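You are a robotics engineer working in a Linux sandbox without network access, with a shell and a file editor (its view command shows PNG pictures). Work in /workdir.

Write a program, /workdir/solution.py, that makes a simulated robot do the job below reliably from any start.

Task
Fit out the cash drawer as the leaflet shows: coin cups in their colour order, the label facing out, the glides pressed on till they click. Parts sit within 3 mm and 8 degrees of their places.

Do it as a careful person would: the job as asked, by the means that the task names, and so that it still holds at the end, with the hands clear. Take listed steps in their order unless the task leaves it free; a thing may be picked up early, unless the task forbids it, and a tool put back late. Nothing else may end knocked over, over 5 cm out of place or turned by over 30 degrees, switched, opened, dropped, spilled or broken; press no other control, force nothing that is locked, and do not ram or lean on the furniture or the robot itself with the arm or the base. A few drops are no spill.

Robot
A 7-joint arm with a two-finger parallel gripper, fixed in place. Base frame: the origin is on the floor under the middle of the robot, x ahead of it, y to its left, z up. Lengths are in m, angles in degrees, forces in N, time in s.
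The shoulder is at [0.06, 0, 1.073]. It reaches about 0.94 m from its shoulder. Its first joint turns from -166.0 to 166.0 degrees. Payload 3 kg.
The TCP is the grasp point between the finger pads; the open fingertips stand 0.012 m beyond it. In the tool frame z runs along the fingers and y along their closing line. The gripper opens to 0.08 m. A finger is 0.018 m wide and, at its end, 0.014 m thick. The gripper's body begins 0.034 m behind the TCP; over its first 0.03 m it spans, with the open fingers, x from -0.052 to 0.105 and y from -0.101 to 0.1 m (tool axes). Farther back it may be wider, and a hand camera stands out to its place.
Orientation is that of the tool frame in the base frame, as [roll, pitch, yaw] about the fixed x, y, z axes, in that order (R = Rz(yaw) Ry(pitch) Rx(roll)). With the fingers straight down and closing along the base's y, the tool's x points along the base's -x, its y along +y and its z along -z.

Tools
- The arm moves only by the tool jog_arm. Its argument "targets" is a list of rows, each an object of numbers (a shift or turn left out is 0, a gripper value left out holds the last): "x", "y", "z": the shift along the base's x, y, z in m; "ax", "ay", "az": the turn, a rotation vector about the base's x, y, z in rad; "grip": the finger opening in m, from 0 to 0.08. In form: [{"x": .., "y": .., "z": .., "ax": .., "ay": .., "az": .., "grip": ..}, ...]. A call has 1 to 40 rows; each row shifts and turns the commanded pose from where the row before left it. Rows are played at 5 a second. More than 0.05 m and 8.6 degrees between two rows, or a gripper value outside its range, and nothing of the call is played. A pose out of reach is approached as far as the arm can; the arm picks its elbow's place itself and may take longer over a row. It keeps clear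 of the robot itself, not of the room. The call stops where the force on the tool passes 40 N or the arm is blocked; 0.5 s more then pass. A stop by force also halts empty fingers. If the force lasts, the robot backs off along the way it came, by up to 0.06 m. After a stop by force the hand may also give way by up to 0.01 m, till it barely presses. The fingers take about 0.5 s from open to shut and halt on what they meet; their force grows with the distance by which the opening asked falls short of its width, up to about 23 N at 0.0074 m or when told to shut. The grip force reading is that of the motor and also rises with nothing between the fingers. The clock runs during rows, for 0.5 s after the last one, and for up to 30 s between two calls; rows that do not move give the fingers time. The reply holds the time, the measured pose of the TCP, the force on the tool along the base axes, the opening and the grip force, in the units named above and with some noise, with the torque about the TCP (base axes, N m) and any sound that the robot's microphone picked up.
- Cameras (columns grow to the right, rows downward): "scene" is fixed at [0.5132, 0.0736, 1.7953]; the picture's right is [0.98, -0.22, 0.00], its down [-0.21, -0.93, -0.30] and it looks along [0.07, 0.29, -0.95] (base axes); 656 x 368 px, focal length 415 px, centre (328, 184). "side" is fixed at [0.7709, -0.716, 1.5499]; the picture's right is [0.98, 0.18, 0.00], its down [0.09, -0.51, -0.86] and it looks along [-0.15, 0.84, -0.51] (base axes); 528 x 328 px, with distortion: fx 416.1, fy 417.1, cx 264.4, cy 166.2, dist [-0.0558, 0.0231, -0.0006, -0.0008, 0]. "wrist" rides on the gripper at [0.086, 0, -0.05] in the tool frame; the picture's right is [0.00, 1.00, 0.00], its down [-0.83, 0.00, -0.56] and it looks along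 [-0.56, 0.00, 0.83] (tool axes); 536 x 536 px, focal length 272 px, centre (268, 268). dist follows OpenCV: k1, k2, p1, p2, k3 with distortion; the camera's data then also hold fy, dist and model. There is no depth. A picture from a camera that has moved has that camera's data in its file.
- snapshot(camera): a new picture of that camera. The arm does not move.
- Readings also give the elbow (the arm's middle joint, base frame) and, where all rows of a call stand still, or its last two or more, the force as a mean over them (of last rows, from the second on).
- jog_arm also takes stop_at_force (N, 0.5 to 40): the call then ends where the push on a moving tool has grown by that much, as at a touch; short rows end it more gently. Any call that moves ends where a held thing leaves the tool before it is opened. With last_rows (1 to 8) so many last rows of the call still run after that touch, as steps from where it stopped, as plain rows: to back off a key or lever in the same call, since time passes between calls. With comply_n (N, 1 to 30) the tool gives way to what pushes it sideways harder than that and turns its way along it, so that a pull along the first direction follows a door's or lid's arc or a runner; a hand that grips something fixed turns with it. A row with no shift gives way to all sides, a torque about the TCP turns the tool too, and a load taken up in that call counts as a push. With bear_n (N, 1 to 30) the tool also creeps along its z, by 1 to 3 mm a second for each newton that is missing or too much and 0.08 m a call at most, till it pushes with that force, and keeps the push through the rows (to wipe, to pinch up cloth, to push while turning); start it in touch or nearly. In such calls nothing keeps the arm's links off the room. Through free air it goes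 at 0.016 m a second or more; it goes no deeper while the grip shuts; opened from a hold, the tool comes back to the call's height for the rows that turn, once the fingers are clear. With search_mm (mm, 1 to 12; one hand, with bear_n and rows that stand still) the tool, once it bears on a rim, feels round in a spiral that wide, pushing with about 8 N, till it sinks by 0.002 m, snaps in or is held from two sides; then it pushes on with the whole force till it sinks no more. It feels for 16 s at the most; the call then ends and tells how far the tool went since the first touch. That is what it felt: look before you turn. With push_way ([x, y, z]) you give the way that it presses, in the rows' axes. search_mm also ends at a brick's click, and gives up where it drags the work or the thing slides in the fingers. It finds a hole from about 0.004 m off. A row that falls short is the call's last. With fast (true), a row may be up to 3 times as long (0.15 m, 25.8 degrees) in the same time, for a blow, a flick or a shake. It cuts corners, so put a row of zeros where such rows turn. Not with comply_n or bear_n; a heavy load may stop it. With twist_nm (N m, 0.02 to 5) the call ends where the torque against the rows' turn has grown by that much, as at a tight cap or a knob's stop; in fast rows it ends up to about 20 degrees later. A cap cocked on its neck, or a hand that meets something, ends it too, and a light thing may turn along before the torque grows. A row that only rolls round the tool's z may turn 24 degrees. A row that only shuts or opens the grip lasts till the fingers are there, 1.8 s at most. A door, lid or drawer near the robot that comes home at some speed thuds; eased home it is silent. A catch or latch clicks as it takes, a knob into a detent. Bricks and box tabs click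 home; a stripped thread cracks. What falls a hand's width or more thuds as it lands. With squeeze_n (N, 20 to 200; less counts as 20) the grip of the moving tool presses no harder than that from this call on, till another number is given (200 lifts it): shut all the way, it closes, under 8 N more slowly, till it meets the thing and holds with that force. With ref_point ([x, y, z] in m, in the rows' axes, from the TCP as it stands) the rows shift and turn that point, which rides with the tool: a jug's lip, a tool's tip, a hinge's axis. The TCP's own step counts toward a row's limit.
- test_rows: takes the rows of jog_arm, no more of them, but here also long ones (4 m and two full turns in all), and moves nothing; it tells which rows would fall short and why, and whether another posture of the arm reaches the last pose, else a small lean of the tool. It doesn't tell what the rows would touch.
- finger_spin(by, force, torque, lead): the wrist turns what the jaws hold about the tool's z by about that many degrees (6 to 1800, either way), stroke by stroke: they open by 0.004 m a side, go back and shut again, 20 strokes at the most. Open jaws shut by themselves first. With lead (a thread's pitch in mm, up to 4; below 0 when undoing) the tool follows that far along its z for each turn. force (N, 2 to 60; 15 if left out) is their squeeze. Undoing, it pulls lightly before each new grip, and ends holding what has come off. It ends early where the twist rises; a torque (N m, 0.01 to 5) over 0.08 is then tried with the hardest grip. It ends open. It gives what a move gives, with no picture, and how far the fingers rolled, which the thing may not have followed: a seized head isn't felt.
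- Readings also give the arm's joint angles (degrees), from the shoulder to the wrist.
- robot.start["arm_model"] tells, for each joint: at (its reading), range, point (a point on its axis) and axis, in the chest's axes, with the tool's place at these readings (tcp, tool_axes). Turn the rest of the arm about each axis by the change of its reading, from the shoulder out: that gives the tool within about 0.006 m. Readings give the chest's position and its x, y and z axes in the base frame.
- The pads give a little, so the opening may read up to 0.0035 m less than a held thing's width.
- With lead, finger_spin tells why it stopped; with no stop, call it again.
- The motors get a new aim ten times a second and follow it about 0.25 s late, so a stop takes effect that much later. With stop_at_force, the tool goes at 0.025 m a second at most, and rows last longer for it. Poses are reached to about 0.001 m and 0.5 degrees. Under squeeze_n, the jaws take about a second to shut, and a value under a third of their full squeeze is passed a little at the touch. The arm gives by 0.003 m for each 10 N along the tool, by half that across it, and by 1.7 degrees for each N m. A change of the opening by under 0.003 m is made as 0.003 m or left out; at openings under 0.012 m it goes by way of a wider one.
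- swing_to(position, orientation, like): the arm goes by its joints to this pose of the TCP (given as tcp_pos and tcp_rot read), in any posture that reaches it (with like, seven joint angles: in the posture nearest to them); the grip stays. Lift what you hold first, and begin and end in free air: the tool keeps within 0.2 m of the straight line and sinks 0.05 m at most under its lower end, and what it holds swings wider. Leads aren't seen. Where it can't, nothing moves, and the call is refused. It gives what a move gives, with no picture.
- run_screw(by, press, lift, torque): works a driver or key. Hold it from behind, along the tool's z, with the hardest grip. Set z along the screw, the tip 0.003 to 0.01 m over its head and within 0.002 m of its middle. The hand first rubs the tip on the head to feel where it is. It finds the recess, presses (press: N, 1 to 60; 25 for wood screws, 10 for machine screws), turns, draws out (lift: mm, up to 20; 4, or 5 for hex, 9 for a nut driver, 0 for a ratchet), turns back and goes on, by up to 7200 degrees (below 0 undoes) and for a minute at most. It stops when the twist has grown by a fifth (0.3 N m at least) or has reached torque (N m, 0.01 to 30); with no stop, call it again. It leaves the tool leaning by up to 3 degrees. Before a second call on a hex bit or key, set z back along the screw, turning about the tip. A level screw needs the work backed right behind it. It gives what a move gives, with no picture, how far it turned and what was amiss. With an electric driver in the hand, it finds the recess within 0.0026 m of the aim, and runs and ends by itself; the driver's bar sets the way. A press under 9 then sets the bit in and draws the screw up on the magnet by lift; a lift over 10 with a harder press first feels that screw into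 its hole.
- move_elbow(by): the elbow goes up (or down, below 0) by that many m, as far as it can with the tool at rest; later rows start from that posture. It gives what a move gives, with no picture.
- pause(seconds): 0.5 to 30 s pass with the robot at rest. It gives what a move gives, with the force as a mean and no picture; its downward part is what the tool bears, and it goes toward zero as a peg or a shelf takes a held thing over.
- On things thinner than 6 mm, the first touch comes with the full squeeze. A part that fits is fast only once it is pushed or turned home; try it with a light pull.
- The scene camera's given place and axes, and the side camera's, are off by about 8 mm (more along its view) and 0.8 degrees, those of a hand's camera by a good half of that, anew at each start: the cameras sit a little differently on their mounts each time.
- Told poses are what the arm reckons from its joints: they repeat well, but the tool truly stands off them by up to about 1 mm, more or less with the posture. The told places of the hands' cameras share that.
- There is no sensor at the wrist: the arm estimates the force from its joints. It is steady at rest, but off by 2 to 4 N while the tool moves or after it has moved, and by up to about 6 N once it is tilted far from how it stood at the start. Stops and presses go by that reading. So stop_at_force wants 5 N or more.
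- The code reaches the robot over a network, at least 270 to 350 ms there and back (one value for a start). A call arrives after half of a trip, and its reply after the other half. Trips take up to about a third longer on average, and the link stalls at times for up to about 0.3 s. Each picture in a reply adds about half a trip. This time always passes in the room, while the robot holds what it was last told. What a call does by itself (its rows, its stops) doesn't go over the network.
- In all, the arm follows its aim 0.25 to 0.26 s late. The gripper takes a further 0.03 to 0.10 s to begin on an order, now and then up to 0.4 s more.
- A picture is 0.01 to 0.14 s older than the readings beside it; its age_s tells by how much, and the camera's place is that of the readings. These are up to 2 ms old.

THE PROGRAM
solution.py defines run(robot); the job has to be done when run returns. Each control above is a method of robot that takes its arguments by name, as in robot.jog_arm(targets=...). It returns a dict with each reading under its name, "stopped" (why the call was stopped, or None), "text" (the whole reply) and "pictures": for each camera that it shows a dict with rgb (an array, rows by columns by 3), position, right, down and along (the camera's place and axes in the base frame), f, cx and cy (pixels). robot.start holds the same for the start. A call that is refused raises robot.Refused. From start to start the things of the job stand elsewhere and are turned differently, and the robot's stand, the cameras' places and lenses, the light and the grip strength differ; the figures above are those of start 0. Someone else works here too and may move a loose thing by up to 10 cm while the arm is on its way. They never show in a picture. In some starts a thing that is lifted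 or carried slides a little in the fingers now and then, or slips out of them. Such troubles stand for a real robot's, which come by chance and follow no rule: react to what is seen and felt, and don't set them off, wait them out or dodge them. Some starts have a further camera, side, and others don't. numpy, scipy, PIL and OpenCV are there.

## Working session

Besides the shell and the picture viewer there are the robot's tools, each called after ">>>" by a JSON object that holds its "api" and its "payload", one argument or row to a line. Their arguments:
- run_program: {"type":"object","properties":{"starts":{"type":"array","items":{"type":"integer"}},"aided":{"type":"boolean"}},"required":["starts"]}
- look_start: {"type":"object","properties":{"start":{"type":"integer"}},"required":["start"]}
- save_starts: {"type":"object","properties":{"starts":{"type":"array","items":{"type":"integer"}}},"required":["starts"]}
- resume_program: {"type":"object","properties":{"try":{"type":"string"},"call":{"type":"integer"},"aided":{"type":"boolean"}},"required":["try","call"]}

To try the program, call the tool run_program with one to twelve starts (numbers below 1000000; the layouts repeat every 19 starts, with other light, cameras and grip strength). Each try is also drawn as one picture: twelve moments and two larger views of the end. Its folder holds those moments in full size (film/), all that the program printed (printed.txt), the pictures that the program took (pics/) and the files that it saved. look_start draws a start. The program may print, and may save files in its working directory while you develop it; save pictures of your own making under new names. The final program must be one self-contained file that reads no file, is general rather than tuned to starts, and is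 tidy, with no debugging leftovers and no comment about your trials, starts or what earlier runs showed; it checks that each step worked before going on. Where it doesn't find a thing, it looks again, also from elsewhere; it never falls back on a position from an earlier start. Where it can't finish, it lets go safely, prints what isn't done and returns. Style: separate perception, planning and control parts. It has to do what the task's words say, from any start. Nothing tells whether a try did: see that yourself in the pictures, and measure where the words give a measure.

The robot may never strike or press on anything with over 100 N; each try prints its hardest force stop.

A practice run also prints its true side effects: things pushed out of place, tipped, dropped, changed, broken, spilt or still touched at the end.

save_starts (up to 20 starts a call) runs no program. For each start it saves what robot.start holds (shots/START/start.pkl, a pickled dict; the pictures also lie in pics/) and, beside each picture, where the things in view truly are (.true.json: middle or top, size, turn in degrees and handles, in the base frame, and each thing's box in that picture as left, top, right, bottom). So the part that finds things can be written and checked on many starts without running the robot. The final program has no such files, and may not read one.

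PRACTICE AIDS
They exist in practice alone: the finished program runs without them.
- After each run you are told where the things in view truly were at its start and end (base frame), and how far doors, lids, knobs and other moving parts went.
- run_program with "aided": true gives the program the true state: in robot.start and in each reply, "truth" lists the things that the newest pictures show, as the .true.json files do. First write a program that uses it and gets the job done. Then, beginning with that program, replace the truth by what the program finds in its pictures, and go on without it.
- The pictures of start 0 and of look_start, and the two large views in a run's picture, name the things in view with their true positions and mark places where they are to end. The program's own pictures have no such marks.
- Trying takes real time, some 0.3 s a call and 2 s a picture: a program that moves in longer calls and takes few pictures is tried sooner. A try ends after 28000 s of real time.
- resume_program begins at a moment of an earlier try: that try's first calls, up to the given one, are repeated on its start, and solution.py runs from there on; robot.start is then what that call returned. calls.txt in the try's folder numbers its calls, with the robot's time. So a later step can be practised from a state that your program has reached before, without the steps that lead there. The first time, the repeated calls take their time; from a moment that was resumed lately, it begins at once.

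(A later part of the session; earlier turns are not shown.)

```bash
cd /workdir; ls; wc -l src/*.py
```

```text
__pycache__
dev
pics
runs
shots
solution.py
src
start0
view
    28 src/00_head.py
   249 src/10_geometry.py
   185 src/20_shapes.py
   119 src/25_kinds.py
   186 src/30_pictures.py
    59 src/35_search.py
    53 src/40_drawer.py
    95 src/45_colours.py
    92 src/47_fallen.py
    87 src/48_plates.py
   275 src/50_bench.py
   317 src/60_planning.py
    79 src/70_arm.py
   268 src/75_hand.py
   212 src/80_job.py
  2304 total
```

```bash
cd /workdir; cat src/30_pictures.py src/50_bench.py
```

```text
# ----------------------------------------------------------------------------
# Perception: pictures, and fitting shapes to their edges
# ----------------------------------------------------------------------------

GAMMA = 2.2


class Picture:
    """A camera picture with its pose and, for the hand camera, the hand that shows in it."""

    def __init__(self, data, tool=None, opening=None):
        self.rgb = np.asarray(data["rgb"])
        self.size = np.array(self.rgb.shape[1::-1])
        u, _, vt = np.linalg.svd(np.c_[data["right"], data["down"], data["along"]])
        self.told = np.eye(4)
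        self.told[:3, :3] = u @ vt
        self.told[:3, 3] = 1000 * np.asarray(data["position"])
        self.camera = self.told
        self.focal = np.array([data["f"], data.get("fy", data["f"])])
        self.centre = np.array([data["cx"], data["cy"]]) - 0.5
        self.distortion = data.get("dist")
        self.tool, self.opening = tool, opening
        self.blockers = [] if tool is None else [(finger_shape(opening), tool)]
        self.tone = np.sqrt(self.rgb.astype(np.float32) + 8) * 16
        self.linear = (self.rgb.astype(np.float32) + 8) ** GAMMA
        self._gradients = {}

    def mounted(self, correction):
        """Applies the correction of the camera's mount."""
        self.camera = self.told @ correction
        return self

    @property
    def eye(self):
        return self.camera[:3, 3]

    def pixels(self, local):
        """Pixels of points given in the camera's frame."""
        n = local[..., :2] / np.maximum(local[..., 2:], 1e-3)
        if self.distortion is not None:
            r2 = np.minimum((n ** 2).sum(-1, keepdims=True), 1.5)
            n = n * (1 + self.distortion[0] * r2 + self.distortion[1] * r2 ** 2)
        return n * self.focal + self.centre

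    def project(self, points):
        return self.pixels(apply(inverse(self.camera), points))

    def rays(self, pixels):
        n = (np.asarray(pixels, float) - self.centre) / self.focal
        return np.concatenate([n, np.ones_like(n[..., :1])], -1) @ self.camera[:3, :3].T

    def on_level(self, pixels, z):
        """Where the rays through the pixels meet the level z."""
        rays = self.rays(pixels)
        return self.eye + rays * (z - self.eye[2]) / np.minimum(rays[..., 2:], -1e-6)

    def inside(self, pixels, border=5):
        return ((pixels > border) & (pixels < self.size - 1 - border)).all(-1)

    def shows(self, points, others=()):
        """Which points lie in the picture with neither the hand nor the other things before them."""
        shown = self.inside(self.project(points))
        for shape, T in itertools.chain(self.blockers, others):
            back = inverse(T)
            shown[shown] = ~shape.hides(apply(back, points[shown]), apply(back, self.eye), shape.margin)
        return shown

    def colours(self, points):
        """The colours at points of the base frame."""
        px = self.project(points).astype(np.float32).reshape(-1, points.shape[-2], 2)
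        return cv2.remap(self.rgb, px, None, cv2.INTER_LINEAR).reshape(points.shape).astype(np.float32)

    def gradients(self, blur):
        """Products of the colour gradients (xx, xy, yy), and the gradient of brightness."""
        if blur not in self._gradients:
            smooth = cv2.GaussianBlur(self.tone, (0, 0), blur)
            gx, gy = (cv2.Sobel(smooth, cv2.CV_32F, *d) / 8 for d in ((1, 0), (0, 1)))
            self._gradients[blur] = (np.dstack([(a * b).mean(2) for a, b in ((gx, gx), (gx, gy), (gy, gy))]),
                                     np.dstack([gx.mean(2), gy.mean(2)]))
        return self._gradients[blur]

    def contrast(self, pixels, normals, lights, blur):
        """From 0 to 1: how clearly an edge with these normals and lights passes through the pixels."""
        px = pixels.astype(np.float32).reshape(-1, pixels.shape[-2], 2)
        g, slope = (cv2.remap(m, px, None, cv2.INTER_LINEAR).reshape(pixels.shape[:-1] + (-1,))
                    for m in self.gradients(blur))
        nx, ny = normals[..., 0], normals[..., 1]
        across = g[..., 0] * nx * nx + 2 * g[..., 1] * nx * ny + g[..., 2] * ny * ny
        clear = np.sqrt(np.maximum(across - 2 * (g[..., 0] + g[..., 2] - across), 0))
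        clear = np.where(lights * (slope[..., 0] * nx + slope[..., 1] * ny) < 0, 0.1 * clear, clear)
        return clear / (clear + 6.0 / (0.8 + blur))

    def edges_near(self, pixels, normals, lights, reach):
        """For each pixel, the distance along its normal to the edge that stands out, and its strength."""
        taps = span(reach + 1.5, 0.5)
        along = normals[:, ::-1] * (1, -1)
        px = (pixels[:, None, None] + taps[:, None, None] * normals[:, None, None]
              + span(2, 1)[:, None] * along[:, None, None])
        samples = cv2.remap(self.linear, px.astype(np.float32).reshape(len(px), -1, 2), None,
                            cv2.INTER_CUBIC, borderMode=cv2.BORDER_REPLICATE)
        profile = samples.reshape(len(px), len(taps), -1, 3).mean(2)
        rise = (profile[:, 4:] - profile[:, :-4] + profile[:, 3:-1] - profile[:, 1:-3]) / 3
        slope, taps = np.sqrt((rise ** 2).mean(2)), taps[3:-3]
        left, mid, right = slope[:, :-2], slope[:, 1:-1], slope[:, 2:]
        level = np.maximum(profile[:, 3:-3].mean(2), 1.0)
        merit = np.where((mid >= left) & (mid > right), mid, 0) * 8 / GAMMA * level ** (0.5 / GAMMA - 1)
        merit[lights[:, None] * rise[:, 1:-1].sum(2) < 0] = 0
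        best = (np.sqrt(merit) * np.exp(-0.5 * (taps / (0.8 * reach)) ** 2)).argmax(1)
        left, mid, right, merit = (a[np.arange(len(px)), best] for a in (left, mid, right, merit))
        fine = 0.25 * (left - right) / np.minimum(left - 2 * mid + right, -1e-6)
        return taps[best] + np.clip(fine, -0.25, 0.25), merit


class Sighting:
    """The part of a shape's outline that shows in a picture when the shape stands at a pose."""

    def __init__(self, picture, shape, T, others=()):
        self.picture = picture
        points, tangents, lights = shape.outline(apply(inverse(T), picture.eye))
        self.total = len(points)
        shown = picture.shows(apply(T, points), others)
        self.points, self.tangents, self.lights = points[shown], tangents[shown], lights[shown]

    def image(self, T):
        """Pixels and their normals for a pose, or for a stack of poses, in the base frame."""
        local = inverse(self.picture.camera) @ T
        R, t = np.swapaxes(local[..., :3, :3], -1, -2), local[..., None, :3, 3]
        pixels = self.picture.pixels(self.points @ R + t)
        run = self.picture.pixels((self.points + 0.1 * self.tangents) @ R + t) - pixels
        return pixels, unit(run[..., ::-1] * (1, -1))

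    def scores(self, poses, blur):
        """Mean edge contrast along the outline for each pose."""
        if len(self.points) == 0:
            return np.zeros(len(poses))
        chunks = np.array_split(poses, 1 + len(poses) * len(self.points) // 200000)
        return np.concatenate([self.picture.contrast(*self.image(c), self.lights, blur).mean(1) for c in chunks])

    def match(self, T, reach):
        """Pairs the outline with the nearest edges of the picture."""
        self.pixels, self.normals = self.image(T)
        self.distance, self.strength = np.zeros(0), np.zeros(0)
        if len(self.points):
            self.distance, self.strength = self.picture.edges_near(self.pixels, self.normals, self.lights, reach)
        self.weight = np.clip((self.strength - 1.0) / 4.0, 0, 1)
        return self

    def misfit(self, T):
        pixels = self.picture.pixels(apply(inverse(self.picture.camera) @ T, self.points))
        return ((pixels - self.pixels) * self.normals).sum(1) - self.distance


class Fit:
    """What a fit found: its parameters, their covariance, and how much of the outline lay on edges."""

    def __init__(self, x, covariance, good):
        self.x, self.covariance = x, covariance
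        self.count, self.support = int(good.sum()), good.sum() / max(len(good), 1)
        self.merit = self.support ** 2 * self.count


def fit_edges(views, placement, prior, start=None, reaches=(4, 2.5, 2)):
    """Finds the parameters that lay shapes on the pictures' edges.

    views are (picture, shape, hiding things); placement(x) gives one pose for each of them;
    prior is the spread that each parameter is expected to have about zero.
    """
    prior = np.asarray(prior, float)
    x = np.zeros(len(prior)) if start is None else np.array(start, float)
    for reach in reaches:
        seen = [Sighting(p, shape, T, others).match(T, reach)
                for (p, shape, others), T in zip(views, placement(x))]

        def misfit(at):
            return np.concatenate([s.misfit(T) for s, T in zip(seen, placement(at))])

        trust = np.concatenate([s.weight for s in seen])
        error = misfit(x)
        J = np.stack([(misfit(x + 0.01 * e) - error) / 0.01 for e in np.eye(len(x))], 1)
        step = np.zeros(len(x))
        for scale in np.geomspace(reach / 2, reach / 4, 8):
            w = 2.0 * trust / (1 + ((error + J @ step) / scale) ** 2) ** 2
            H = J.T @ (J * w[:, None]) + np.diag(prior ** -2)
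            step = -np.linalg.solve(H, J.T @ (w * error) + x / prior ** 2)
        x, error = x + step, error + J @ step
    return Fit(x, np.linalg.inv(H), (abs(error) < 1.0) & (trust > 0.2))
# ----------------------------------------------------------------------------
# Perception: the parts on the bench and in the hand
# ----------------------------------------------------------------------------

@dataclasses.dataclass(eq=False)
class Part:
    kind: Kind
    pose: np.ndarray
    colour: str = None
    handled: bool = False
    fitted: bool = False
    astray: bool = False       # a plate that was found out of its slot
    home: np.ndarray = None    # where it can be put back

    @property
    def fallen(self):
        return self.astray or tilt_of(self.pose) > 3 + 3 * self.kind.sag

    @property
    def stance(self):
        """The pose that a grip on it refers to."""
        return self.pose if self.fallen else levelled(self.pose, self.kind.grip)


class Bench:
    """What is known of the drawer, the parts and the hand camera."""

    def __init__(self, picture):
        self.lens = inverse(picture.tool) @ picture.told
        self.mount, self.white = np.eye(4), np.ones(3)
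        self.drawer = None
        self.parts = []
        self.misses = []
        self.blocked = []
        self.mirages = []
        self.upset = set()

    def things(self, but=None):
        return [(DRAWER, self.drawer), (LEAFLET, self.drawer)] + [(p.kind.shape, p.pose) for p in self.parts if p is not but]

    def solids(self, but=None):
        """The corners, in the drawer's frame, of the solids of the drawer and the parts."""
        return [apply(inverse(self.drawer) @ T, corners) for shape, T in self.things(but) if shape is not LEAFLET
                for corners in shape.corners]

    def spare(self, kind, colour=None):
        return [p for p in self.parts if p.kind is kind and not p.fitted and colour in (None, p.colour)]

    def missing(self, kind):
        return len(kind.places) - sum(p.kind is kind for p in self.parts)

    def in_drawer(self, part):
        return (abs(apply(inverse(self.drawer), part.pose[:3, 3])[:2]) < (165, 135)).all()

    def doubt(self, part):
        """Forgets a part, and notes that it gave trouble where it seemed to be."""
        if part.handled:
            self.upset.add(part.kind)
        self.misses.append(part)
        self.parts.remove(part)

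    def lost(self, kind):
        """The parts of a kind that were lost sight of after they had been handled."""
        return [part for part in self.misses if part.kind is kind and part.handled]

    def troubles(self, part):
        return sum(p.kind is part.kind and p.fallen == part.fallen and np.linalg.norm((p.pose - part.pose)[:3, 3]) < 8
                   for p in self.misses)

    def balance(self, picture):
        """Takes the drawer's grey as white."""
        grey = np.median(surface_colours([picture], self.drawer, grid(span(60, 10), [-111], [RIM])), 0)
        self.white = grey / grey.mean()

    def search(self, kind, pictures, region):
        """Adds the standing parts of a kind that are in a region of the drawer's frame and not known yet."""
        yaws = np.arange(0, 180 if kind.is_plate else kind.period or 1, 1.0 if kind.is_long else 4.0)
        prior = (3, 3, 3, kind.sag / 3, 0, 4 * bool(kind.period))
        apart, others, found = (200, 10) if kind.is_long else (14, 14), self.things(), []
        for evidence, T in sweep(pictures, kind.shape, self.drawer, region, kind.levels, yaws, 2.0, 1.3,
                                 self.missing(kind) + 4, others, apart):
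            if evidence < (0.09 if kind.paints else 0.11) * len(pictures):
                break
            starts = [T @ about(kind.grip, (*aside, kind.sag, 0, 0)) for aside in (0 * X, *circle(3, 0, 4))]
            T, fit = max((settle(pictures, kind.shape, start, prior, others, pivot=kind.grip) for start in starts),
                         key=lambda settled: settled[1].merit)
            part = Part(kind, self.squared(kind, T, pictures))
            if self.troubles(part) < 3:
                found.append((fit.support + 0.3 * evidence - 0.05 * self.troubles(part), part, fit))
        for _, part, fit in sorted(found, key=lambda candidate: -candidate[0]):
            if self.missing(kind) and self.believable(part, pictures, fit):
                self.parts.append(part)

    def forget_moved(self, pictures):
        """Forgets the loose parts that the pictures should show and don't."""
        for part in [p for p in self.parts if not p.fitted and p.kind.is_loose]:
            others = self.things(part)
            if all(picture.shows(apply(part.pose, part.kind.corners), others).mean() > 0.7 for picture in pictures):
                _, fit = settle(pictures, part.kind.shape, part.pose, (1, 1, 0.5, 0, 0, 1), others)
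                if not self.believable(part, pictures, fit, part):
                    self.parts.remove(part)

    def paint_maps(self, pictures, paint):
        alike = {"brass": ("brass", "yellow"), "white": ("white", None)}.get(paint, ("brass", paint))
        known = [(LEAFLET, self.drawer)] + [(p.kind.shape, p.pose) for p in self.parts if p.colour in alike]
        return [paint_map(picture, paint, self.white, known) for picture in pictures]

    def traces(self, kind, pictures, region):
        """(colour, point) wherever a region shows a colour that a missing part of the kind has; new ones first."""
        def letdowns(trace):
            return sum(other is kind and np.linalg.norm(point - trace[1]) < 20 for other, point in self.mirages)

        paints = [paint for paint in kind.paints if kind is not CUP or all(p.colour != paint for p in self.parts)]
        found = [(paint, point) for paint in paints
                 for point in traces(pictures, self.paint_maps(pictures, paint), self.drawer, region, self.things())]
        return [trace for trace in sorted(found, key=letdowns) if letdowns(trace) < 3][:4]

    def identify(self, kind, pictures, paint, trace):
        """Adds the part of a kind that lies at a trace; tells whether there is one."""
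        maps, (x, y, _) = self.paint_maps(pictures, paint), apply(inverse(self.drawer), trace)
        seeds = traces(pictures, maps, self.drawer, (x - 50, x + 50, y - 50, y + 50), self.things())
        for seed in sorted(seeds, key=lambda point: np.linalg.norm(point - trace))[:1]:
            T, fit = find_lying(pictures, maps, kind, seed, self.things())
            part = Part(kind, T, paint)
            if not part.fallen:
                part.pose = self.grounded(kind, T)
            clear = fit.support > 0.75 and fit.count > 75 or kind is WEIGHT and fit.support > 0.67 and fit.count > 280
            if clear and self.rests(part) and self.believable(part, pictures, fit):
                self.parts.append(part)
                return True
        self.mirages.append((kind, trace))
        return False

    def search_plates(self, kind, pairs):
        """Adds a plate of a kind that is new in these pairs of pictures, lying anyhow or standing in a slot or guide."""
        pictures, others = [pair[0] for pair in pairs], [*self.things(), (GROUND, self.drawer)]
        ground = cv2.erode(height_map([*self.solids(), *GROUND.corners], 0), np.ones((5, 5)))

        def in_the_open(points):
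            local = apply(inverse(self.drawer), points)
            return (local[..., 2] > ground[cells(local)] - 4) & (local[..., 1] < 135 + 200 * (abs(local[..., 0]) > 220))

        edges = straight_edges(pairs, self.drawer[2, 3], self.things()[1:], 12 + 0.15 * kind.size[0], kind.size[0] + 6)
        tried, found = [], []
        for score, T in sorted((lay_on_edge(kind, *edge, in_the_open) for edge in edges), key=lambda guess: -guess[0]):
            middle = apply(T, kind.middle)
            if len(tried) < 15 and score > 0 and all(np.linalg.norm(middle - other) > 3 for other in tried):
                tried.append(middle)
                part = Part(kind, settle(pictures, kind.sheet, T, (2, 2, 2, 3, 1, 1), others, pivot=kind.middle)[0], astray=True)
                if self.lies_free(part):
                    found.append((plate_merit(pairs, kind, part.pose, others, self.white) - 0.03 * self.troubles(part), part))
        merit, part = max(found, key=lambda candidate: candidate[0], default=(0, None))
        for region in (kind.store, TRAY):
            if merit < 0.26 and self.missing(kind):
                self.search(kind, pictures, region)
        if merit > 0.18 and self.missing(kind):
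            lost = self.lost(kind)[-1]
            part.pose, part.home = right_way_round(pictures, kind, part.pose, lost.pose, others), lost.home
            self.parts.append(part)

    def lies_free(self, part):
        """Whether a plate rests on something, and neither cuts through a thing nor is one with a known plate."""
        face = plate_outline(part.kind, part.pose[None])[2][0]
        room = [min(shape.distance(apply(inverse(T), [point])) for shape, T in self.things()) for point in face]
        return np.median(room) > 2.5 and min(room) > -6 and self.rests(part)

    def rests(self, part):
        """Whether a part has something under it."""
        points = apply(part.pose, part.kind.samples)
        return points[:, 2].min() < self.drawer[2, 3] + max(LOOSE) + 4 or any(
            shape.distance(apply(inverse(T), points - 2 * Z)) < 2 for shape, T in self.things() if shape is not LEAFLET)

    def grounded(self, kind, T):
        """Stands a part on a known level if it is near one."""
        rise = min((self.drawer[2, 3] + level - T[2, 3] for level in kind.levels), key=abs)
        return shifted(T, rise * Z) if abs(rise) < 2.5 and not kind.sag else T

    def squared(self, kind, T, pictures):
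        """Tells a part's front from its back, and finds a divider's ends."""
        T, about_face = self.grounded(kind, T), upright(0, 0, 0, 180)
        if kind.is_plate and abs(wrap(yaw_of(T) - yaw_of(self.drawer @ kind.places[0]))) > 90:
            T = T @ about_face
        if kind is LABEL and print_on(pictures, T @ about_face) > max(0.06, 2 * print_on(pictures, T)):
            T = T @ about_face
        if kind is LOCK:
            T = self.barrel_first(pictures, T, self.things())
        if kind.is_long:
            poses = np.array([T @ pose(along * X) for along in span(30, 0.5)])
            T = poses[sum(Sighting(p, kind.shape, T, self.things()).scores(poses, 0.8) for p in pictures).argmax()]
        return T

    def barrel_first(self, pictures, T, others):
        """A lock's pose, turned about if its barrel shows on the other side."""
        turned = T @ upright(0, 0, 0, 180)
        as_thought, behind = (barrel_tint(pictures, way, others, self.white) for way in (T, turned))
        return turned if behind < as_thought - 0.08 else T

    def believable(self, part, pictures, fit, known=None):
        """Whether a fit shows a part of that kind where nothing else is; notes its colour."""
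        kind, others = part.kind, self.things(known)
        middle = apply(part.pose, [kind.middle])
        if fit.support < (0.68 if kind is GLIDE and kind in self.upset else 0.55) or fit.count < 20:
            return False
        if any(shape.distance(apply(inverse(T), middle)) < 3 for shape, T in others[known is not None:]):
            return False
        if kind is GLIDE and (bore_is_on_top(pictures, part.pose, others) or not all(
                outshines_ground(picture, middle[0]) for picture in pictures if picture.shows(middle, others)[0])):
            return False
        colour = paint_of(pictures, kind, part.pose, others, self.white) if kind.paints else None
        if known and fit.support > 0.75:
            colour = colour or known.colour
        if kind.paints and (colour is None or part.colour not in (None, colour)):
            return False
        part.colour = colour
        return True

    def refit(self, part, picture):
        """Measures a part again from near; tells whether it is still there."""
        kind, others = part.kind, self.things(part)
        loose = kind.is_loose
        prior = (*[2.0 if loose else 0.7] * 2, 0.4, kind.sag / 3, 0, (2.0 if loose else 0.5) * bool(kind.period))
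        guesses = [part.pose]
        if loose:
            yaws = span(24, 3) if kind.period else [0]
            guesses += [T for _, T in sweep([picture], kind.shape, part.pose, (-24, 24, -24, 24), [0], yaws, 1.5, 2.0, 2, others)]
        T, fit = max((settle([picture], kind.shape, T, prior, others, (6, 4, 2.5, 2), kind.grip) for T in guesses),
                     key=lambda found: found[1].merit)
        if not self.believable(dataclasses.replace(part, pose=T), [picture], fit, part):
            return False
        if kind.is_plate:
            poses = np.array([T @ pose(along * X) for along in span(5, 0.1)])
            scores = Sighting(picture, plate_ends(*kind.size[::2]), T, others).scores(poses, 0.8)
            T = poses[scores.argmax()]
        part.pose = self.barrel_first([picture], T, others) if kind is LOCK else T
        return True

    def in_hand(self, part, picture, held):
        """The part's pose in the tool frame, from what it was before; it may have slid down and turned since."""
        kind = part.kind
        marks = plate_corners(*kind.size[::2]) if kind.is_plate else kind.shape
        turns = span(30, 1.5) if kind is WEIGHT else np.zeros(1)
        overlap = FINGERTIP - apply(held, kind.size[2] * Z)[2]
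        most = 0.0
        for slide in np.arange(-1, max(overlap, 1), 0.5):
            T = shifted(picture.tool @ held, -slide * Z)
            poses = np.array([T @ upright(0, 0, 0, turn) for turn in turns])
            scores = Sighting(picture, marks, T).scores(poses, 1.0) + 0.04 * (slide <= 1) + 0.04 * (abs(turns) < 2)
            if scores.max() > most:
                most, guess = scores.max(), inverse(picture.tool) @ poses[scores.argmax()] if slide > 1.5 else held

        def placement(x):
            return [picture.tool @ offset(x) @ guess]

        prior = (0.1, 0.15, 0.1) if kind.is_plate else (0.6, 0.15, 1.0)
        fit = fit_edges([(picture, kind.shape, ())], placement, (*prior, *kind.sway), reaches=(6, 4, 2.5, 2))
        return offset(fit.x) @ guess if fit.support > 0.4 else held

    def drawer_in(self, picture):
        """The drawer's pose as this very picture shows it, which cancels the arm's and the camera's errors."""
        T, fit = sight_drawer(picture, self.drawer, VIEW_ERROR, self.things()[2:])
        if fit.support < 0.7 and self.track_drawer(picture, fit.support + 0.2):
            T, fit = sight_drawer(picture, self.drawer, VIEW_ERROR, self.things()[2:])
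        return T if fit.support > 0.4 else self.drawer

    def track_drawer(self, picture, least):
        """Tells whether the drawer has been pushed aside, and if so, follows it with what stands in it."""
        others = self.things()[2:]
        for _, T in sweep([picture], DRAWER, self.drawer, (-20, 20, -20, 20), [0], span(6, 1), 2, 2.0, 3, others):
            T, fit = settle([picture], DRAWER, T, (3, 3, 0, 0, 0, 1), others)
            if fit.support > max(least, 0.6) and fit.count > 100:
                for part in filter(self.in_drawer, self.parts):
                    part.pose = T @ inverse(self.drawer) @ part.pose
                self.drawer = T
                return True
        return False
```

```bash
cd /workdir; cat src/00_head.py src/25_kinds.py src/35_search.py src/40_drawer.py src/80_job.py
```

```text
"""Fits out the cash drawer as its leaflet shows.

The program has four parts: the shapes of the things, perception (finding those shapes in
pictures), planning (grasps that the arm can reach and that touch nothing) and control (the arm
and the steps of the job).
"""

import collections
import contextlib
import dataclasses
import functools
import itertools
import math

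import cv2
import numpy as np
from scipy.ndimage import map_coordinates
from scipy.optimize import least_squares
from scipy.spatial import ConvexHull, cKDTree
from scipy.spatial.transform import Rotation


class Setback(Exception):
    """A step did not work."""


class NoRoom(Setback):
    """The hand has no room to grip a part where it is."""
@dataclasses.dataclass(eq=False)
class Kind:
    """A kind of part: how it looks, where the kit keeps it, how it is held and how it is fitted."""

    name: str
    shape: Shape
    store: tuple         # the side of the drawer on which its board lies: x0, x1, y0, y1
    levels: tuple        # the heights at which its foot may stand
    period: float        # the turn after which it is the same again; 0 if it is round
    places: list         # its places in the drawer
    grip: tuple          # the point by which it is held
    headings: tuple      # the ways that the hand may face there
    width: float         # its width between the fingers
    tips: float          # the fingertips stay above this height on it
    sway: tuple          # how far it may be turned in the hand, about the tool's axes
    mouth: float         # the height of its foot at which it enters its place
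    play: float          # how well it has to be lined up there
    entered: float       # the height of its foot below which it may be let go
    push: float = 0.0    # the force with which it is pressed home; 0 if it just stands there
    crown: tuple = ()    # the point at which it is pressed
    paints: tuple = ()   # the colours that its main body may have
    sag: float = 0.0     # how far it leans about its x on its board
    leeway: float = 0.0  # how much higher it may be gripped where there is little room
    lowest: float = 0.0  # the height of its foot at which the fingers come down on the drawer
    lead: tuple = ()     # a way in, corner first and along the walls: x, y, height of its foot, turn about y
    pinches: tuple = ()  # how it can be gripped after a fall: point, closing directions, width
    marks: Shape = None  # what tells which way round a plate lies

    def sheet(self):
        return sheet_shape(*self.size[::2])

    @property
    def corners(self):
        return np.vstack(self.shape.corners)

    def samples(self):
        """Its corners, and points between them."""
        return np.vstack([np.linspace(a, a[np.linalg.norm(a[:, None] - a, axis=2).argmax(1)], 8).reshape(-1, 3)
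                          for a in self.shape.corners])

    @property
    def size(self):
        return np.ptp(self.corners, axis=0)

    @property
    def middle(self):
        """The middle of its main body."""
        return (self.shape.corners[0].min(0) + self.shape.corners[0].max(0)) / 2

    @property
    def is_plate(self):
        return self.size[1] < 3

    @property
    def is_long(self):
        return self.size[0] > 150

    @property
    def slide(self):
        """How far it may slide down in the fingers and yet be held."""
        return 18 if self.is_long else 8

    @property
    def is_loose(self):
        return len(self.levels) > 1


LEFT, RIGHT, AHEAD = (-480, -170, -270, 170), (175, 440, -270, 150), (-170, 170, -250, -145)
TRAY = (-80, 80, -55, 10)
IN_SLOT, LOOSE, ALL_ROUND = (5,), (0, 6, 12, 18), tuple(range(0, 360, 10))
SLOT_DEPTH = 13.0
ACROSS = circle(1, 0)[:12]

LONG_DIVIDER = Kind(
    "long divider", divider_shape(142, CROSS_GUIDES), LEFT, IN_SLOT, 180, [upright(0, LONG_GUIDE, FLOOR)],
    grip=(0, 0, 28), headings=(0, 180), width=2, tips=16, sway=(0.15, 0.3, 0.1),
    mouth=RIM, play=0.5, entered=17, push=10, crown=(36, 0, 44), leeway=12,
    marks=plate_marks(284, 44, grid(CROSS_GUIDES, (-1.4, 1.4)).sum(1), (-1, 1), 24, 40))
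CROSS_DIVIDER = Kind(
    "cross divider", divider_shape(99), LEFT, IN_SLOT, 360, [upright(x, 0, FLOOR, 90) for x in CROSS_GUIDES],
    grip=(-20, 0, 28), headings=(0,), width=2, tips=16, sway=(0.15, 0.3, 0.1),
    mouth=RIM, play=0.5, entered=17, push=10, crown=(0, 0, 44), leeway=12,
    marks=plate_marks(198, 44, (LONG_GUIDE - 1.4, LONG_GUIDE + 1.4), (-1, 1), 4, 20))
WEIGHT = Kind(
    "note weight", weight_shape(), RIGHT, LOOSE, 360, [upright(x, PIN_ROW, FLOOR) for x in CELLS],
    grip=(0, 0, 31), headings=ALL_ROUND, width=14, tips=5, sway=(0.3, 1.2, 3),
    mouth=45, play=0.5, entered=28, paints=("brass",), leeway=4,
    pinches=(*(((0, 0, z), ACROSS, 14) for z in (16, 26, 33)), *(((0, y, 1), [Z], 2) for y in (-25, -45, -65)),
             ((0, -20, 1), [X], 24.5), ((0, -45, 1), [X], 27)))
CUP = Kind(
    "coin cup", cup_shape(), RIGHT, LOOSE, 180, [upright(x, -73.75, FLOOR) for x in CELLS],
    grip=(0, 0, 34), headings=(90, 270), width=3, tips=15, sway=(0.3, 0.7, 0.3),
    mouth=RIM, play=0.6, entered=26, paints=("red", "yellow", "green", "blue"), leeway=6,
    pinches=(*(((x, 0, 20), [Y], 44) for x in (-18, 0, 18)), *(((0, y, 20), [X], 60) for y in (-10, 10)),
             *(((x, y, 17), [Z], 33.4) for x, y in grid((-20, 20), (-12, 12))), *(((0, y, 45), [X], 3) for y in (-10, 10))))
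LOCK = Kind(
    "lock", lock_shape(), AHEAD, (0, *IN_SLOT, 12, 18), 360, [upright(*POCKET, 23)],
    grip=(0, 0, 42), headings=(0, 180), width=3.6, tips=32.5, sway=(0.2, 0.7, 0.2),
    mouth=RIM, play=0.3, entered=40, push=20, crown=(0, 0, 44), paints=("brass",),
    pinches=(((0, 0, 10), [X], 30), ((0, 0, 22), [X], 30), ((0, -2.75, 20), [Y], 19.5), ((0, 0, 41), [Y], 3.6)))
LABEL = Kind(
    "label", label_shape(), AHEAD, IN_SLOT, 360, [upright(*HOLDER, 18.6)],
    grip=(0, 0, 35), headings=(0, 180), width=2, tips=20, sway=(0.2, 0.5, 0.2),
    mouth=RIM + 2.5, play=0.45, entered=35.5, push=10, crown=(0, 0, 38), lowest=RIM + 13.5 - 35,
    lead=((1.5, -0.9, 49.5, -5), (1.5, 0.5, 46.5, -5), (1.5, 0.5, 43.3, -5), (-0.8, 0.5, 43.3, -5),
          (-0.7, 0.5, 39.5, -4), (0, 0, 36, 0)),
    marks=plate_marks(50, 38, span(16, 1), [-1], 15.5, 22.5))
PULL = Kind(
    "pull", pull_shape(), AHEAD, IN_SLOT, 360, [upright(*SOCKETS, 17.15)],
    grip=(0, -16.5, 25), headings=(90,), width=71.8, tips=14.3, sway=(0.5, 0.8, 0.15),
    mouth=37.2, play=0.4, entered=28, push=20, crown=(0, -6, 29.25), sag=2.8)
GLIDE = Kind(
    "glide", glide_shape(), LEFT, LOOSE, 0, [upright(*stud, RIM) for stud in STUDS],
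    grip=(0, 0, 12), headings=ALL_ROUND, width=16, tips=1.3, sway=(0.3, 1.5, 0.01),
    mouth=61, play=0.45, entered=57.5, push=20, crown=(0, 0, 12), paints=("white",), leeway=3,
    pinches=(((0, 0, 6), ACROSS, 16), ((0, 0, 6), [Z], 12)))
KINDS = (LONG_DIVIDER, CROSS_DIVIDER, WEIGHT, CUP, LOCK, LABEL, PULL, GLIDE)
def sweep(pictures, shape, frame, region, levels, yaws, cell, blur, count=6, others=(), apart=(12, 12)):
    """The likeliest upright poses of a shape in a region (x0, x1, y0, y1) of a frame, by its edges.

    Gives (evidence, pose) pairs, the best first, that lie this far apart along the shape's x or y.
    """
    pad = int(np.linalg.norm(np.vstack(shape.corners)[:, :2], axis=1).max() / cell) + 3
    xs, ys = (low + cell * np.arange(-pad, int((high - low) / cell) + 1 + pad) for low, high in (region[:2], region[2:]))
    nx, ny, ground = len(xs) - 2 * pad, len(ys) - 2 * pad, grid(xs, ys, [0]).reshape(len(xs), len(ys), 3)
    storey = max(cell, 3.0)

    @functools.cache
    def layer(picture, height):
        points = apply(frame, ground + height * storey * Z)
        shown = picture.shows(points[::2, ::2].reshape(-1, 3), others).reshape(points[::2, ::2].shape[:2])
        pixels = picture.project(points)
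        runs = [(picture.project(points + 0.1 * axis) - pixels).astype(np.float32) for axis in frame[:3, :3].T]
        return pixels, runs, shown.repeat(2, 0).repeat(2, 1)[:len(xs), :len(ys)]

    @functools.cache
    def response(picture, height, heading, light):
        pixels, runs, shown = layer(picture, height)
        run = runs[2] if heading is None else math.cos(heading) * runs[0] + math.sin(heading) * runs[1]
        return np.where(shown, picture.contrast(pixels, unit(run[..., ::-1] * (1, -1)), light, blur) - 0.25, 0).astype(np.float32)

    best, choice = np.full((nx, ny), -np.inf), np.zeros((nx, ny, 2))
    for yaw in yaws:
        turn = upright(0, 0, 0, yaw)
        middle = frame @ upright(np.mean(region[:2]), np.mean(region[2:]), np.mean(levels), yaw)
        marks = []
        for picture in pictures:
            points, tangents, lights = shape.outline(apply(inverse(middle), picture.eye))
            pick = np.unique(np.linspace(0, len(points) - 1, 90).astype(int))
            for point, tangent, light in zip(apply(turn, points[pick]), apply(turn, tangents[pick]), lights[pick]):
                half, step = divmod(round(math.atan2(tangent[1], tangent[0]) * 8 / math.pi), 8)
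                heading, sense = (None, np.sign(tangent[2])) if abs(tangent[2]) > 0.7 else (step * math.pi / 8, (-1) ** half)
                marks.append((picture, point[2], heading, light * sense, *(pad + np.round(point[:2] / cell).astype(int))))
        for level in levels:
            total = np.zeros((nx, ny), np.float32)
            for picture, z, heading, light, i, j in marks:
                total += response(picture, round((level + z) / storey), heading, light)[i:i + nx, j:j + ny]
            total *= len(pictures) / len(marks)
            choice[total > best] = level, yaw
            best = np.maximum(best, total)
    found, places = [], ground[pad:pad + nx, pad:pad + ny]
    while len(found) < count and best.max() > 0:
        i, j = np.unravel_index(best.argmax(), best.shape)
        T = upright(*places[i, j, :2], *choice[i, j])
        found.append((best[i, j], frame @ T))
        best[(abs(apply(inverse(T), places)[..., :2]) < apart).all(-1)] = 0
    return found


def settle(pictures, shape, T, prior, others=(), reaches=(4, 2.5, 2), pivot=(0, 0, 0)):
    """Refines a shape's pose; prior is its spread along and about the shape's own axes. Gives the pose and the fit."""
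    def placement(x):
        return [T @ about(pivot, x)] * len(pictures)

    fit = fit_edges([(picture, shape, others) for picture in pictures], placement, np.maximum(prior, 1e-3), reaches=reaches)
    return placement(fit.x)[0], fit
# ----------------------------------------------------------------------------
# Perception: the drawer, and the true seat of the hand camera
# ----------------------------------------------------------------------------

POSTURE_ERROR, VIEW_ERROR = np.repeat([0.4, 0.05], 3), np.repeat([0.7, 0.08], 3)


def spot_drawer(pictures, shoulder):
    """Rough poses of whatever looks like the drawer within the arm's reach, the likeliest first."""
    region = (shoulder[0] - 850, shoulder[0] + 850, shoulder[1] - 850, shoulder[1] + 850)
    found = []
    for picture in pictures:
        levels = shoulder[2] - np.arange(250, 450, 40)
        for _, T in sweep([picture], DRAWER, np.eye(4), region, levels, np.arange(0, 360, 3), 7, 1.4, count=4, apart=(15, 15)):
            T, fit = settle([picture], DRAWER, T, (10, 10, 30, 0, 0, 3), reaches=(4, 3, 2, 2))
            if fit.support > 0.7 and fit.count > 300:
                found.append((fit.support, T))
    return [T for _, T in sorted(found, key=lambda item: -item[0])]


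def sight_drawer(picture, drawer, prior, others=(), reaches=(4, 2.5, 2)):
    """Where the drawer seems to be in one picture; the fit's parameters are the camera's displacement."""
    seen = inverse(picture.camera) @ drawer

    def placement(x):
        return [picture.camera @ inverse(offset(x)) @ seen]

    fit = fit_edges([(picture, DRAWER, others)], placement, prior, reaches=reaches)
    return placement(fit.x)[0], fit


def catch_drawer(picture, guess, room):
    """Like sight_drawer, from a guess that may be off by room."""
    tries = sweep([picture], DRAWER, guess, (-room, room, -room, room), span(room, 6), span(room / 10, 1), 3, 2.0, count=3)
    sights = [sight_drawer(picture, T, np.repeat([10, 1.0], 3), reaches=(6, 4, 2.5, 2)) for _, T in tries]
    sights = [sight for sight in sights if sight[1].support > 0.55 and sight[1].count > 80]
    return max(sights, key=lambda sight: sight[1].support, default=None)


def calibrate(sights, guess):
    """The camera mount's correction and the drawer's pose that explain (picture, seen pose, fit) best."""
    scales = [np.linalg.cholesky(np.linalg.inv(3 * fit.covariance + np.diag(POSTURE_ERROR ** 2))).T for *_, fit in sights]

    def misfit(x):
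        rows = [x[:6] / (6, 6, 12, 0.6, 0.6, 0.6)]
        for (picture, seen, _), scale in zip(sights, scales):
            camera = guess @ upright(*x[6:]) @ inverse(seen) @ picture.camera
            error = inverse(camera) @ picture.told @ offset(x[:6])
            rows.append(scale @ np.r_[error[:3, 3], turn_of(error)])
        return np.concatenate(rows)

    x = least_squares(misfit, least_squares(misfit, np.zeros(10)).x, loss="soft_l1", f_scale=2.0).x
    return offset(x[:6]), guess @ upright(*x[6:])
# ----------------------------------------------------------------------------
# Control: the steps of the job
# ----------------------------------------------------------------------------

# A view is the point looked at, the heading, the distance and the lean, in the drawer's frame.
OVERVIEW = ((0, -20, 30), 90, 300, 0)
SURVEY = [(AHEAD, ((0, -150, 30), 90, 200, 0)), (None, ((150, -40, 30), 10, 230, 0)),
          (RIGHT, ((300, -50, 20), 10, 270, -15)), (RIGHT, ((290, -60, 20), 90, 280, -15)),
          (LEAFLET, ((90, 170, 100), 90, 240, 25)),
          (LEFT, ((-290, -60, 20), 90, 280, -15)), (LEFT, ((-300, -50, 20), 180, 280, -15)),
          (None, ((-140, -40, 30), 180, 230, 15)), (AHEAD, ((0, -130, 30), 270, 200, -15))]


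class Job:
    def __init__(self, robot):
        self.arm, self.reach = Arm(robot), Reach(robot.start)
        self.cameras = list(robot.start["pictures"])
        self.bench = Bench(self.arm.picture())
        self.planner = Planner(self.reach, self.bench)
        self.hand = Hand(self.arm, self.planner)
        self.order, self.album = None, []

    def find_drawer(self):
        """Spots the drawer with all cameras, from several stands of the arm if need be, and confirms it from near."""
        arm, reach = self.arm, self.reach
        ahead = reach.bearing(arm.tool[:3, 3])
        for turn in (0, -45, 45, 0, -90, 90):
            for guess in spot_drawer([arm.picture(camera) for camera in self.cameras], reach.shoulder)[:2]:
                self.bench.drawer = guess
                picture = self.hand.look(*OVERVIEW)
                sight = catch_drawer(picture, guess, 42)
                if sight:
                    return picture, *sight
            stand = reach.posture(hand_pose(apply(upright(*reach.shoulder, ahead + turn), (330, 0, 90)), ahead + turn))
            arm.move(shifted(arm.tool, max(0.0, stand[2] - arm.tool[2, 3]) * Z), 40)
            arm.follow(self.planner.sweep(reach.posture(arm.tool), stand, 40))
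        raise Setback("the drawer was not found")

    def survey(self):
        """Looks at the drawer from all round to measure it and the camera; finds the parts and reads the leaflet."""
        bench, sights = self.bench, [self.find_drawer()]
        overview, seen, _ = sights[0]
        guess, pictures = upright(*seen[:3, 3], yaw_of(seen)), collections.defaultdict(list, {AHEAD: [overview]})
        self.album = [overview]
        for subject, view in SURVEY:
            bench.mount, bench.drawer = calibrate(sights, guess)
            picture = self.hand.look(*view)
            pictures[subject].append(picture)
            self.album += [picture] * (subject is not LEAFLET)
            sight = catch_drawer(picture, bench.drawer, 15)
            if sight:
                sights.append((picture, *sight))
        bench.mount, bench.drawer = calibrate(sights, guess)
        for picture in itertools.chain(*pictures.values()):
            picture.mounted(bench.mount)
        bench.balance(overview)
        for kind in KINDS:
            bench.search(kind, pictures[kind.store], kind.store)
        self.order = read_cup_order(pictures[LEAFLET][0], bench.drawer, bench.white)

    def read_leaflet(self):
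        """Looks at the leaflet from other sides till the cups' order is clear."""
        for x, distance in ((130, 170), (0, 200), (-120, 190), (60, 300)):
            if self.order is None:
                picture = self.hand.look((x, 160, 80), 90, distance, 25)
                self.order = read_cup_order(picture, self.bench.drawer, self.bench.white)
        if self.order is None:
            raise Setback("the cups' order could not be read")

    def views(self, point, distance, count):
        """Pictures of a point of the drawer's frame from several sides."""
        headings = (90, 10, 200) if point[0] > 0 else (90, 180, 340)
        return [self.hand.look(point, heading, distance, -15) for heading in headings[:count]]

    def look_round(self, kind, x, y):
        """Brings what is known of the parts round a place up to date; fallen ones of the kind are looked at from near."""
        bench, upset = self.bench, kind in self.bench.upset
        region = (x - 220, min(x + 220, RIGHT[1]), max(y - 220, RIGHT[2]), y + 220)
        pictures = self.views((x, y, 20), 280, 2 + upset)
        bench.forget_moved(pictures)
        for other in KINDS:
            if other is not kind and bench.missing(other):
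                bench.search(other, pictures, region if other.is_loose else other.store)
        for paint, point in bench.traces(kind, pictures, region) if upset else ():
            with contextlib.suppress(Setback):
                if not bench.missing(kind) or bench.identify(kind, self.views(apply(inverse(bench.drawer), point), 190, 3), paint, point):
                    break
        if bench.missing(kind):
            bench.search(kind, pictures, region if kind.is_loose else kind.store)

    def look_for_plate(self, kind):
        """Takes the survey's pictures again, and finds a plate by what has changed."""
        self.bench.search_plates(kind, [(self.hand.look_from(before.tool), before) for before in self.album])

    def find(self, kind, colour):
        """A spare part of a kind; missing ones are looked for under the hand, on their board and then all round."""
        bench = self.bench
        if kind.is_plate and bench.missing(kind) and bench.lost(kind):
            with contextlib.suppress(Setback):
                self.look_for_plate(kind)
        here, home = apply(inverse(bench.drawer), self.arm.tool[:3, 3])[:2], np.reshape(kind.store, (2, 2)).mean(1)
        around = sorted(grid((-300, 0, 300), (-150, 40)), key=lambda spot: np.linalg.norm(spot - here))
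        for looks, spot in enumerate([here, home, *around]):
            if bench.spare(kind, colour) and (looks > 1 or not bench.missing(kind)):
                break
            if looks > 1:
                bench.upset.add(kind)
            with contextlib.suppress(Setback):
                self.look_round(kind, *spot)
        if not bench.spare(kind, colour):
            raise Setback(f"no {kind.name} was found")
        return min(bench.spare(kind, colour), key=lambda part: (bench.troubles(part) - 2.5 * bench.in_drawer(part),
                                                                part.fallen != kind.is_plate,
                                                                np.linalg.norm(part.pose[:3, 3] - self.reach.shoulder)))

    def fetch(self, part, place):
        """Takes a part so that it can be put in the place, by way of a stopover if need be; gives the place as turned."""
        for _ in range(5):
            goal = self.bench.drawer @ place
            hold = self.planner.hold(part, part.pose, goal)
            grip, target = hold or self.planner.stopover(part, goal)
            if self.hand.sight(part, grip):
                self.hand.take(part, grip, part.kind.width)
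                if hold:
                    return inverse(self.bench.drawer) @ target
                self.hand.set_down(target)
        raise Setback(f"the {part.kind.name} could not be taken")

    def seems_home(self, part, place):
        """Looks at a part from above; tells whether it is in its place."""
        self.hand.rise(self.bench.drawer[2, 3] + place[2, 3] + part.kind.grip[2] + HOVER - self.arm.tool[2, 3])
        picture = self.hand.picture()
        if not self.bench.refit(part, picture):
            return False
        error = change(self.bench.drawer_in(picture) @ place, part.pose)
        return np.linalg.norm(error[:2]) < 3 and abs(error[2]) < 2.5 and np.linalg.norm(error[3:]) < 6

    def press_home(self, part, clicks):
        """Presses a part, harder each time; tells whether it went home, a glide with a click."""
        kind = part.kind
        for force in (kind.push, kind.push + 7.5, kind.push + 15):
            proud, slide = self.hand.press(part, force)
            if -2.5 < proud < 1.8 and (kind is not GLIDE or self.arm.clicks > clicks):
                return True
            if not -2.5 < proud < 14 or slide > 4:
                return False
        return abs(proud) < 0.7

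    def secure(self, part, place, clicks):
        """Brings a part home and checks that by touch; by sight if it is never pressed against a stop."""
        kind = part.kind
        if kind.push and not self.press_home(part, clicks):
            return False
        return self.seems_home(part, place) if kind is LABEL or not kind.push else True

    def attempt(self, part, place):
        """Brings a part a step on: out of a tight spot, to where it can be gripped well, or into its place."""
        hand, planner = self.hand, self.planner
        try:
            if not part.fallen:
                place, clicks = self.fetch(part, place), self.arm.clicks
                hand.insert(place)
                part.fitted = bool(self.secure(part, place, clicks))
                return
            if part.astray and hand.reslot(part, planner.face_grips(part)):
                return
            hand.shift(part, *(planner.laying_out(part) if part.astray else planner.righting(part)))
        except NoRoom:
            hand.drag(*planner.tug(part))
        self.bench.doubt(part)

    def fit(self, kind, place, colour):
        """Fits one part, and starts over if that goes wrong."""
        trouble = f"the {kind.name} does not sit in its place"
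        for _ in range(12):
            part = self.find(kind, colour)
            try:
                self.attempt(part, place)
            except Setback as setback:
                trouble = str(setback)
                self.hand.withdraw()
                self.bench.doubt(part)
            if part.fitted:
                return
        raise Setback(trouble)

    def run(self):
        self.survey()
        self.read_leaflet()
        for kind in KINDS:
            for i, place in enumerate(kind.places):
                self.fit(kind, place, self.order[i] if kind is CUP else None)
        self.hand.travel(self.planner.viewpoint(*OVERVIEW))

    def give_up(self):
        if self.bench.drawer is not None:
            self.hand.withdraw()

    def undone(self):
        counts = {kind: len(kind.places) - sum(p.kind is kind and p.fitted for p in self.bench.parts) for kind in KINDS}
        return ", ".join(f"{count} {kind.name}{'s' if count > 1 else ''}" for kind, count in counts.items() if count)


def run(robot):
    job = Job(robot)
    try:
        job.run()
    except (Setback, robot.Refused) as trouble:
        print(f"Stopped: {trouble}.")
        with contextlib.suppress(robot.Refused):
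            job.give_up()
    print(f"Not fitted: {job.undone()}." if job.undone() else "The drawer is fitted out.")
```

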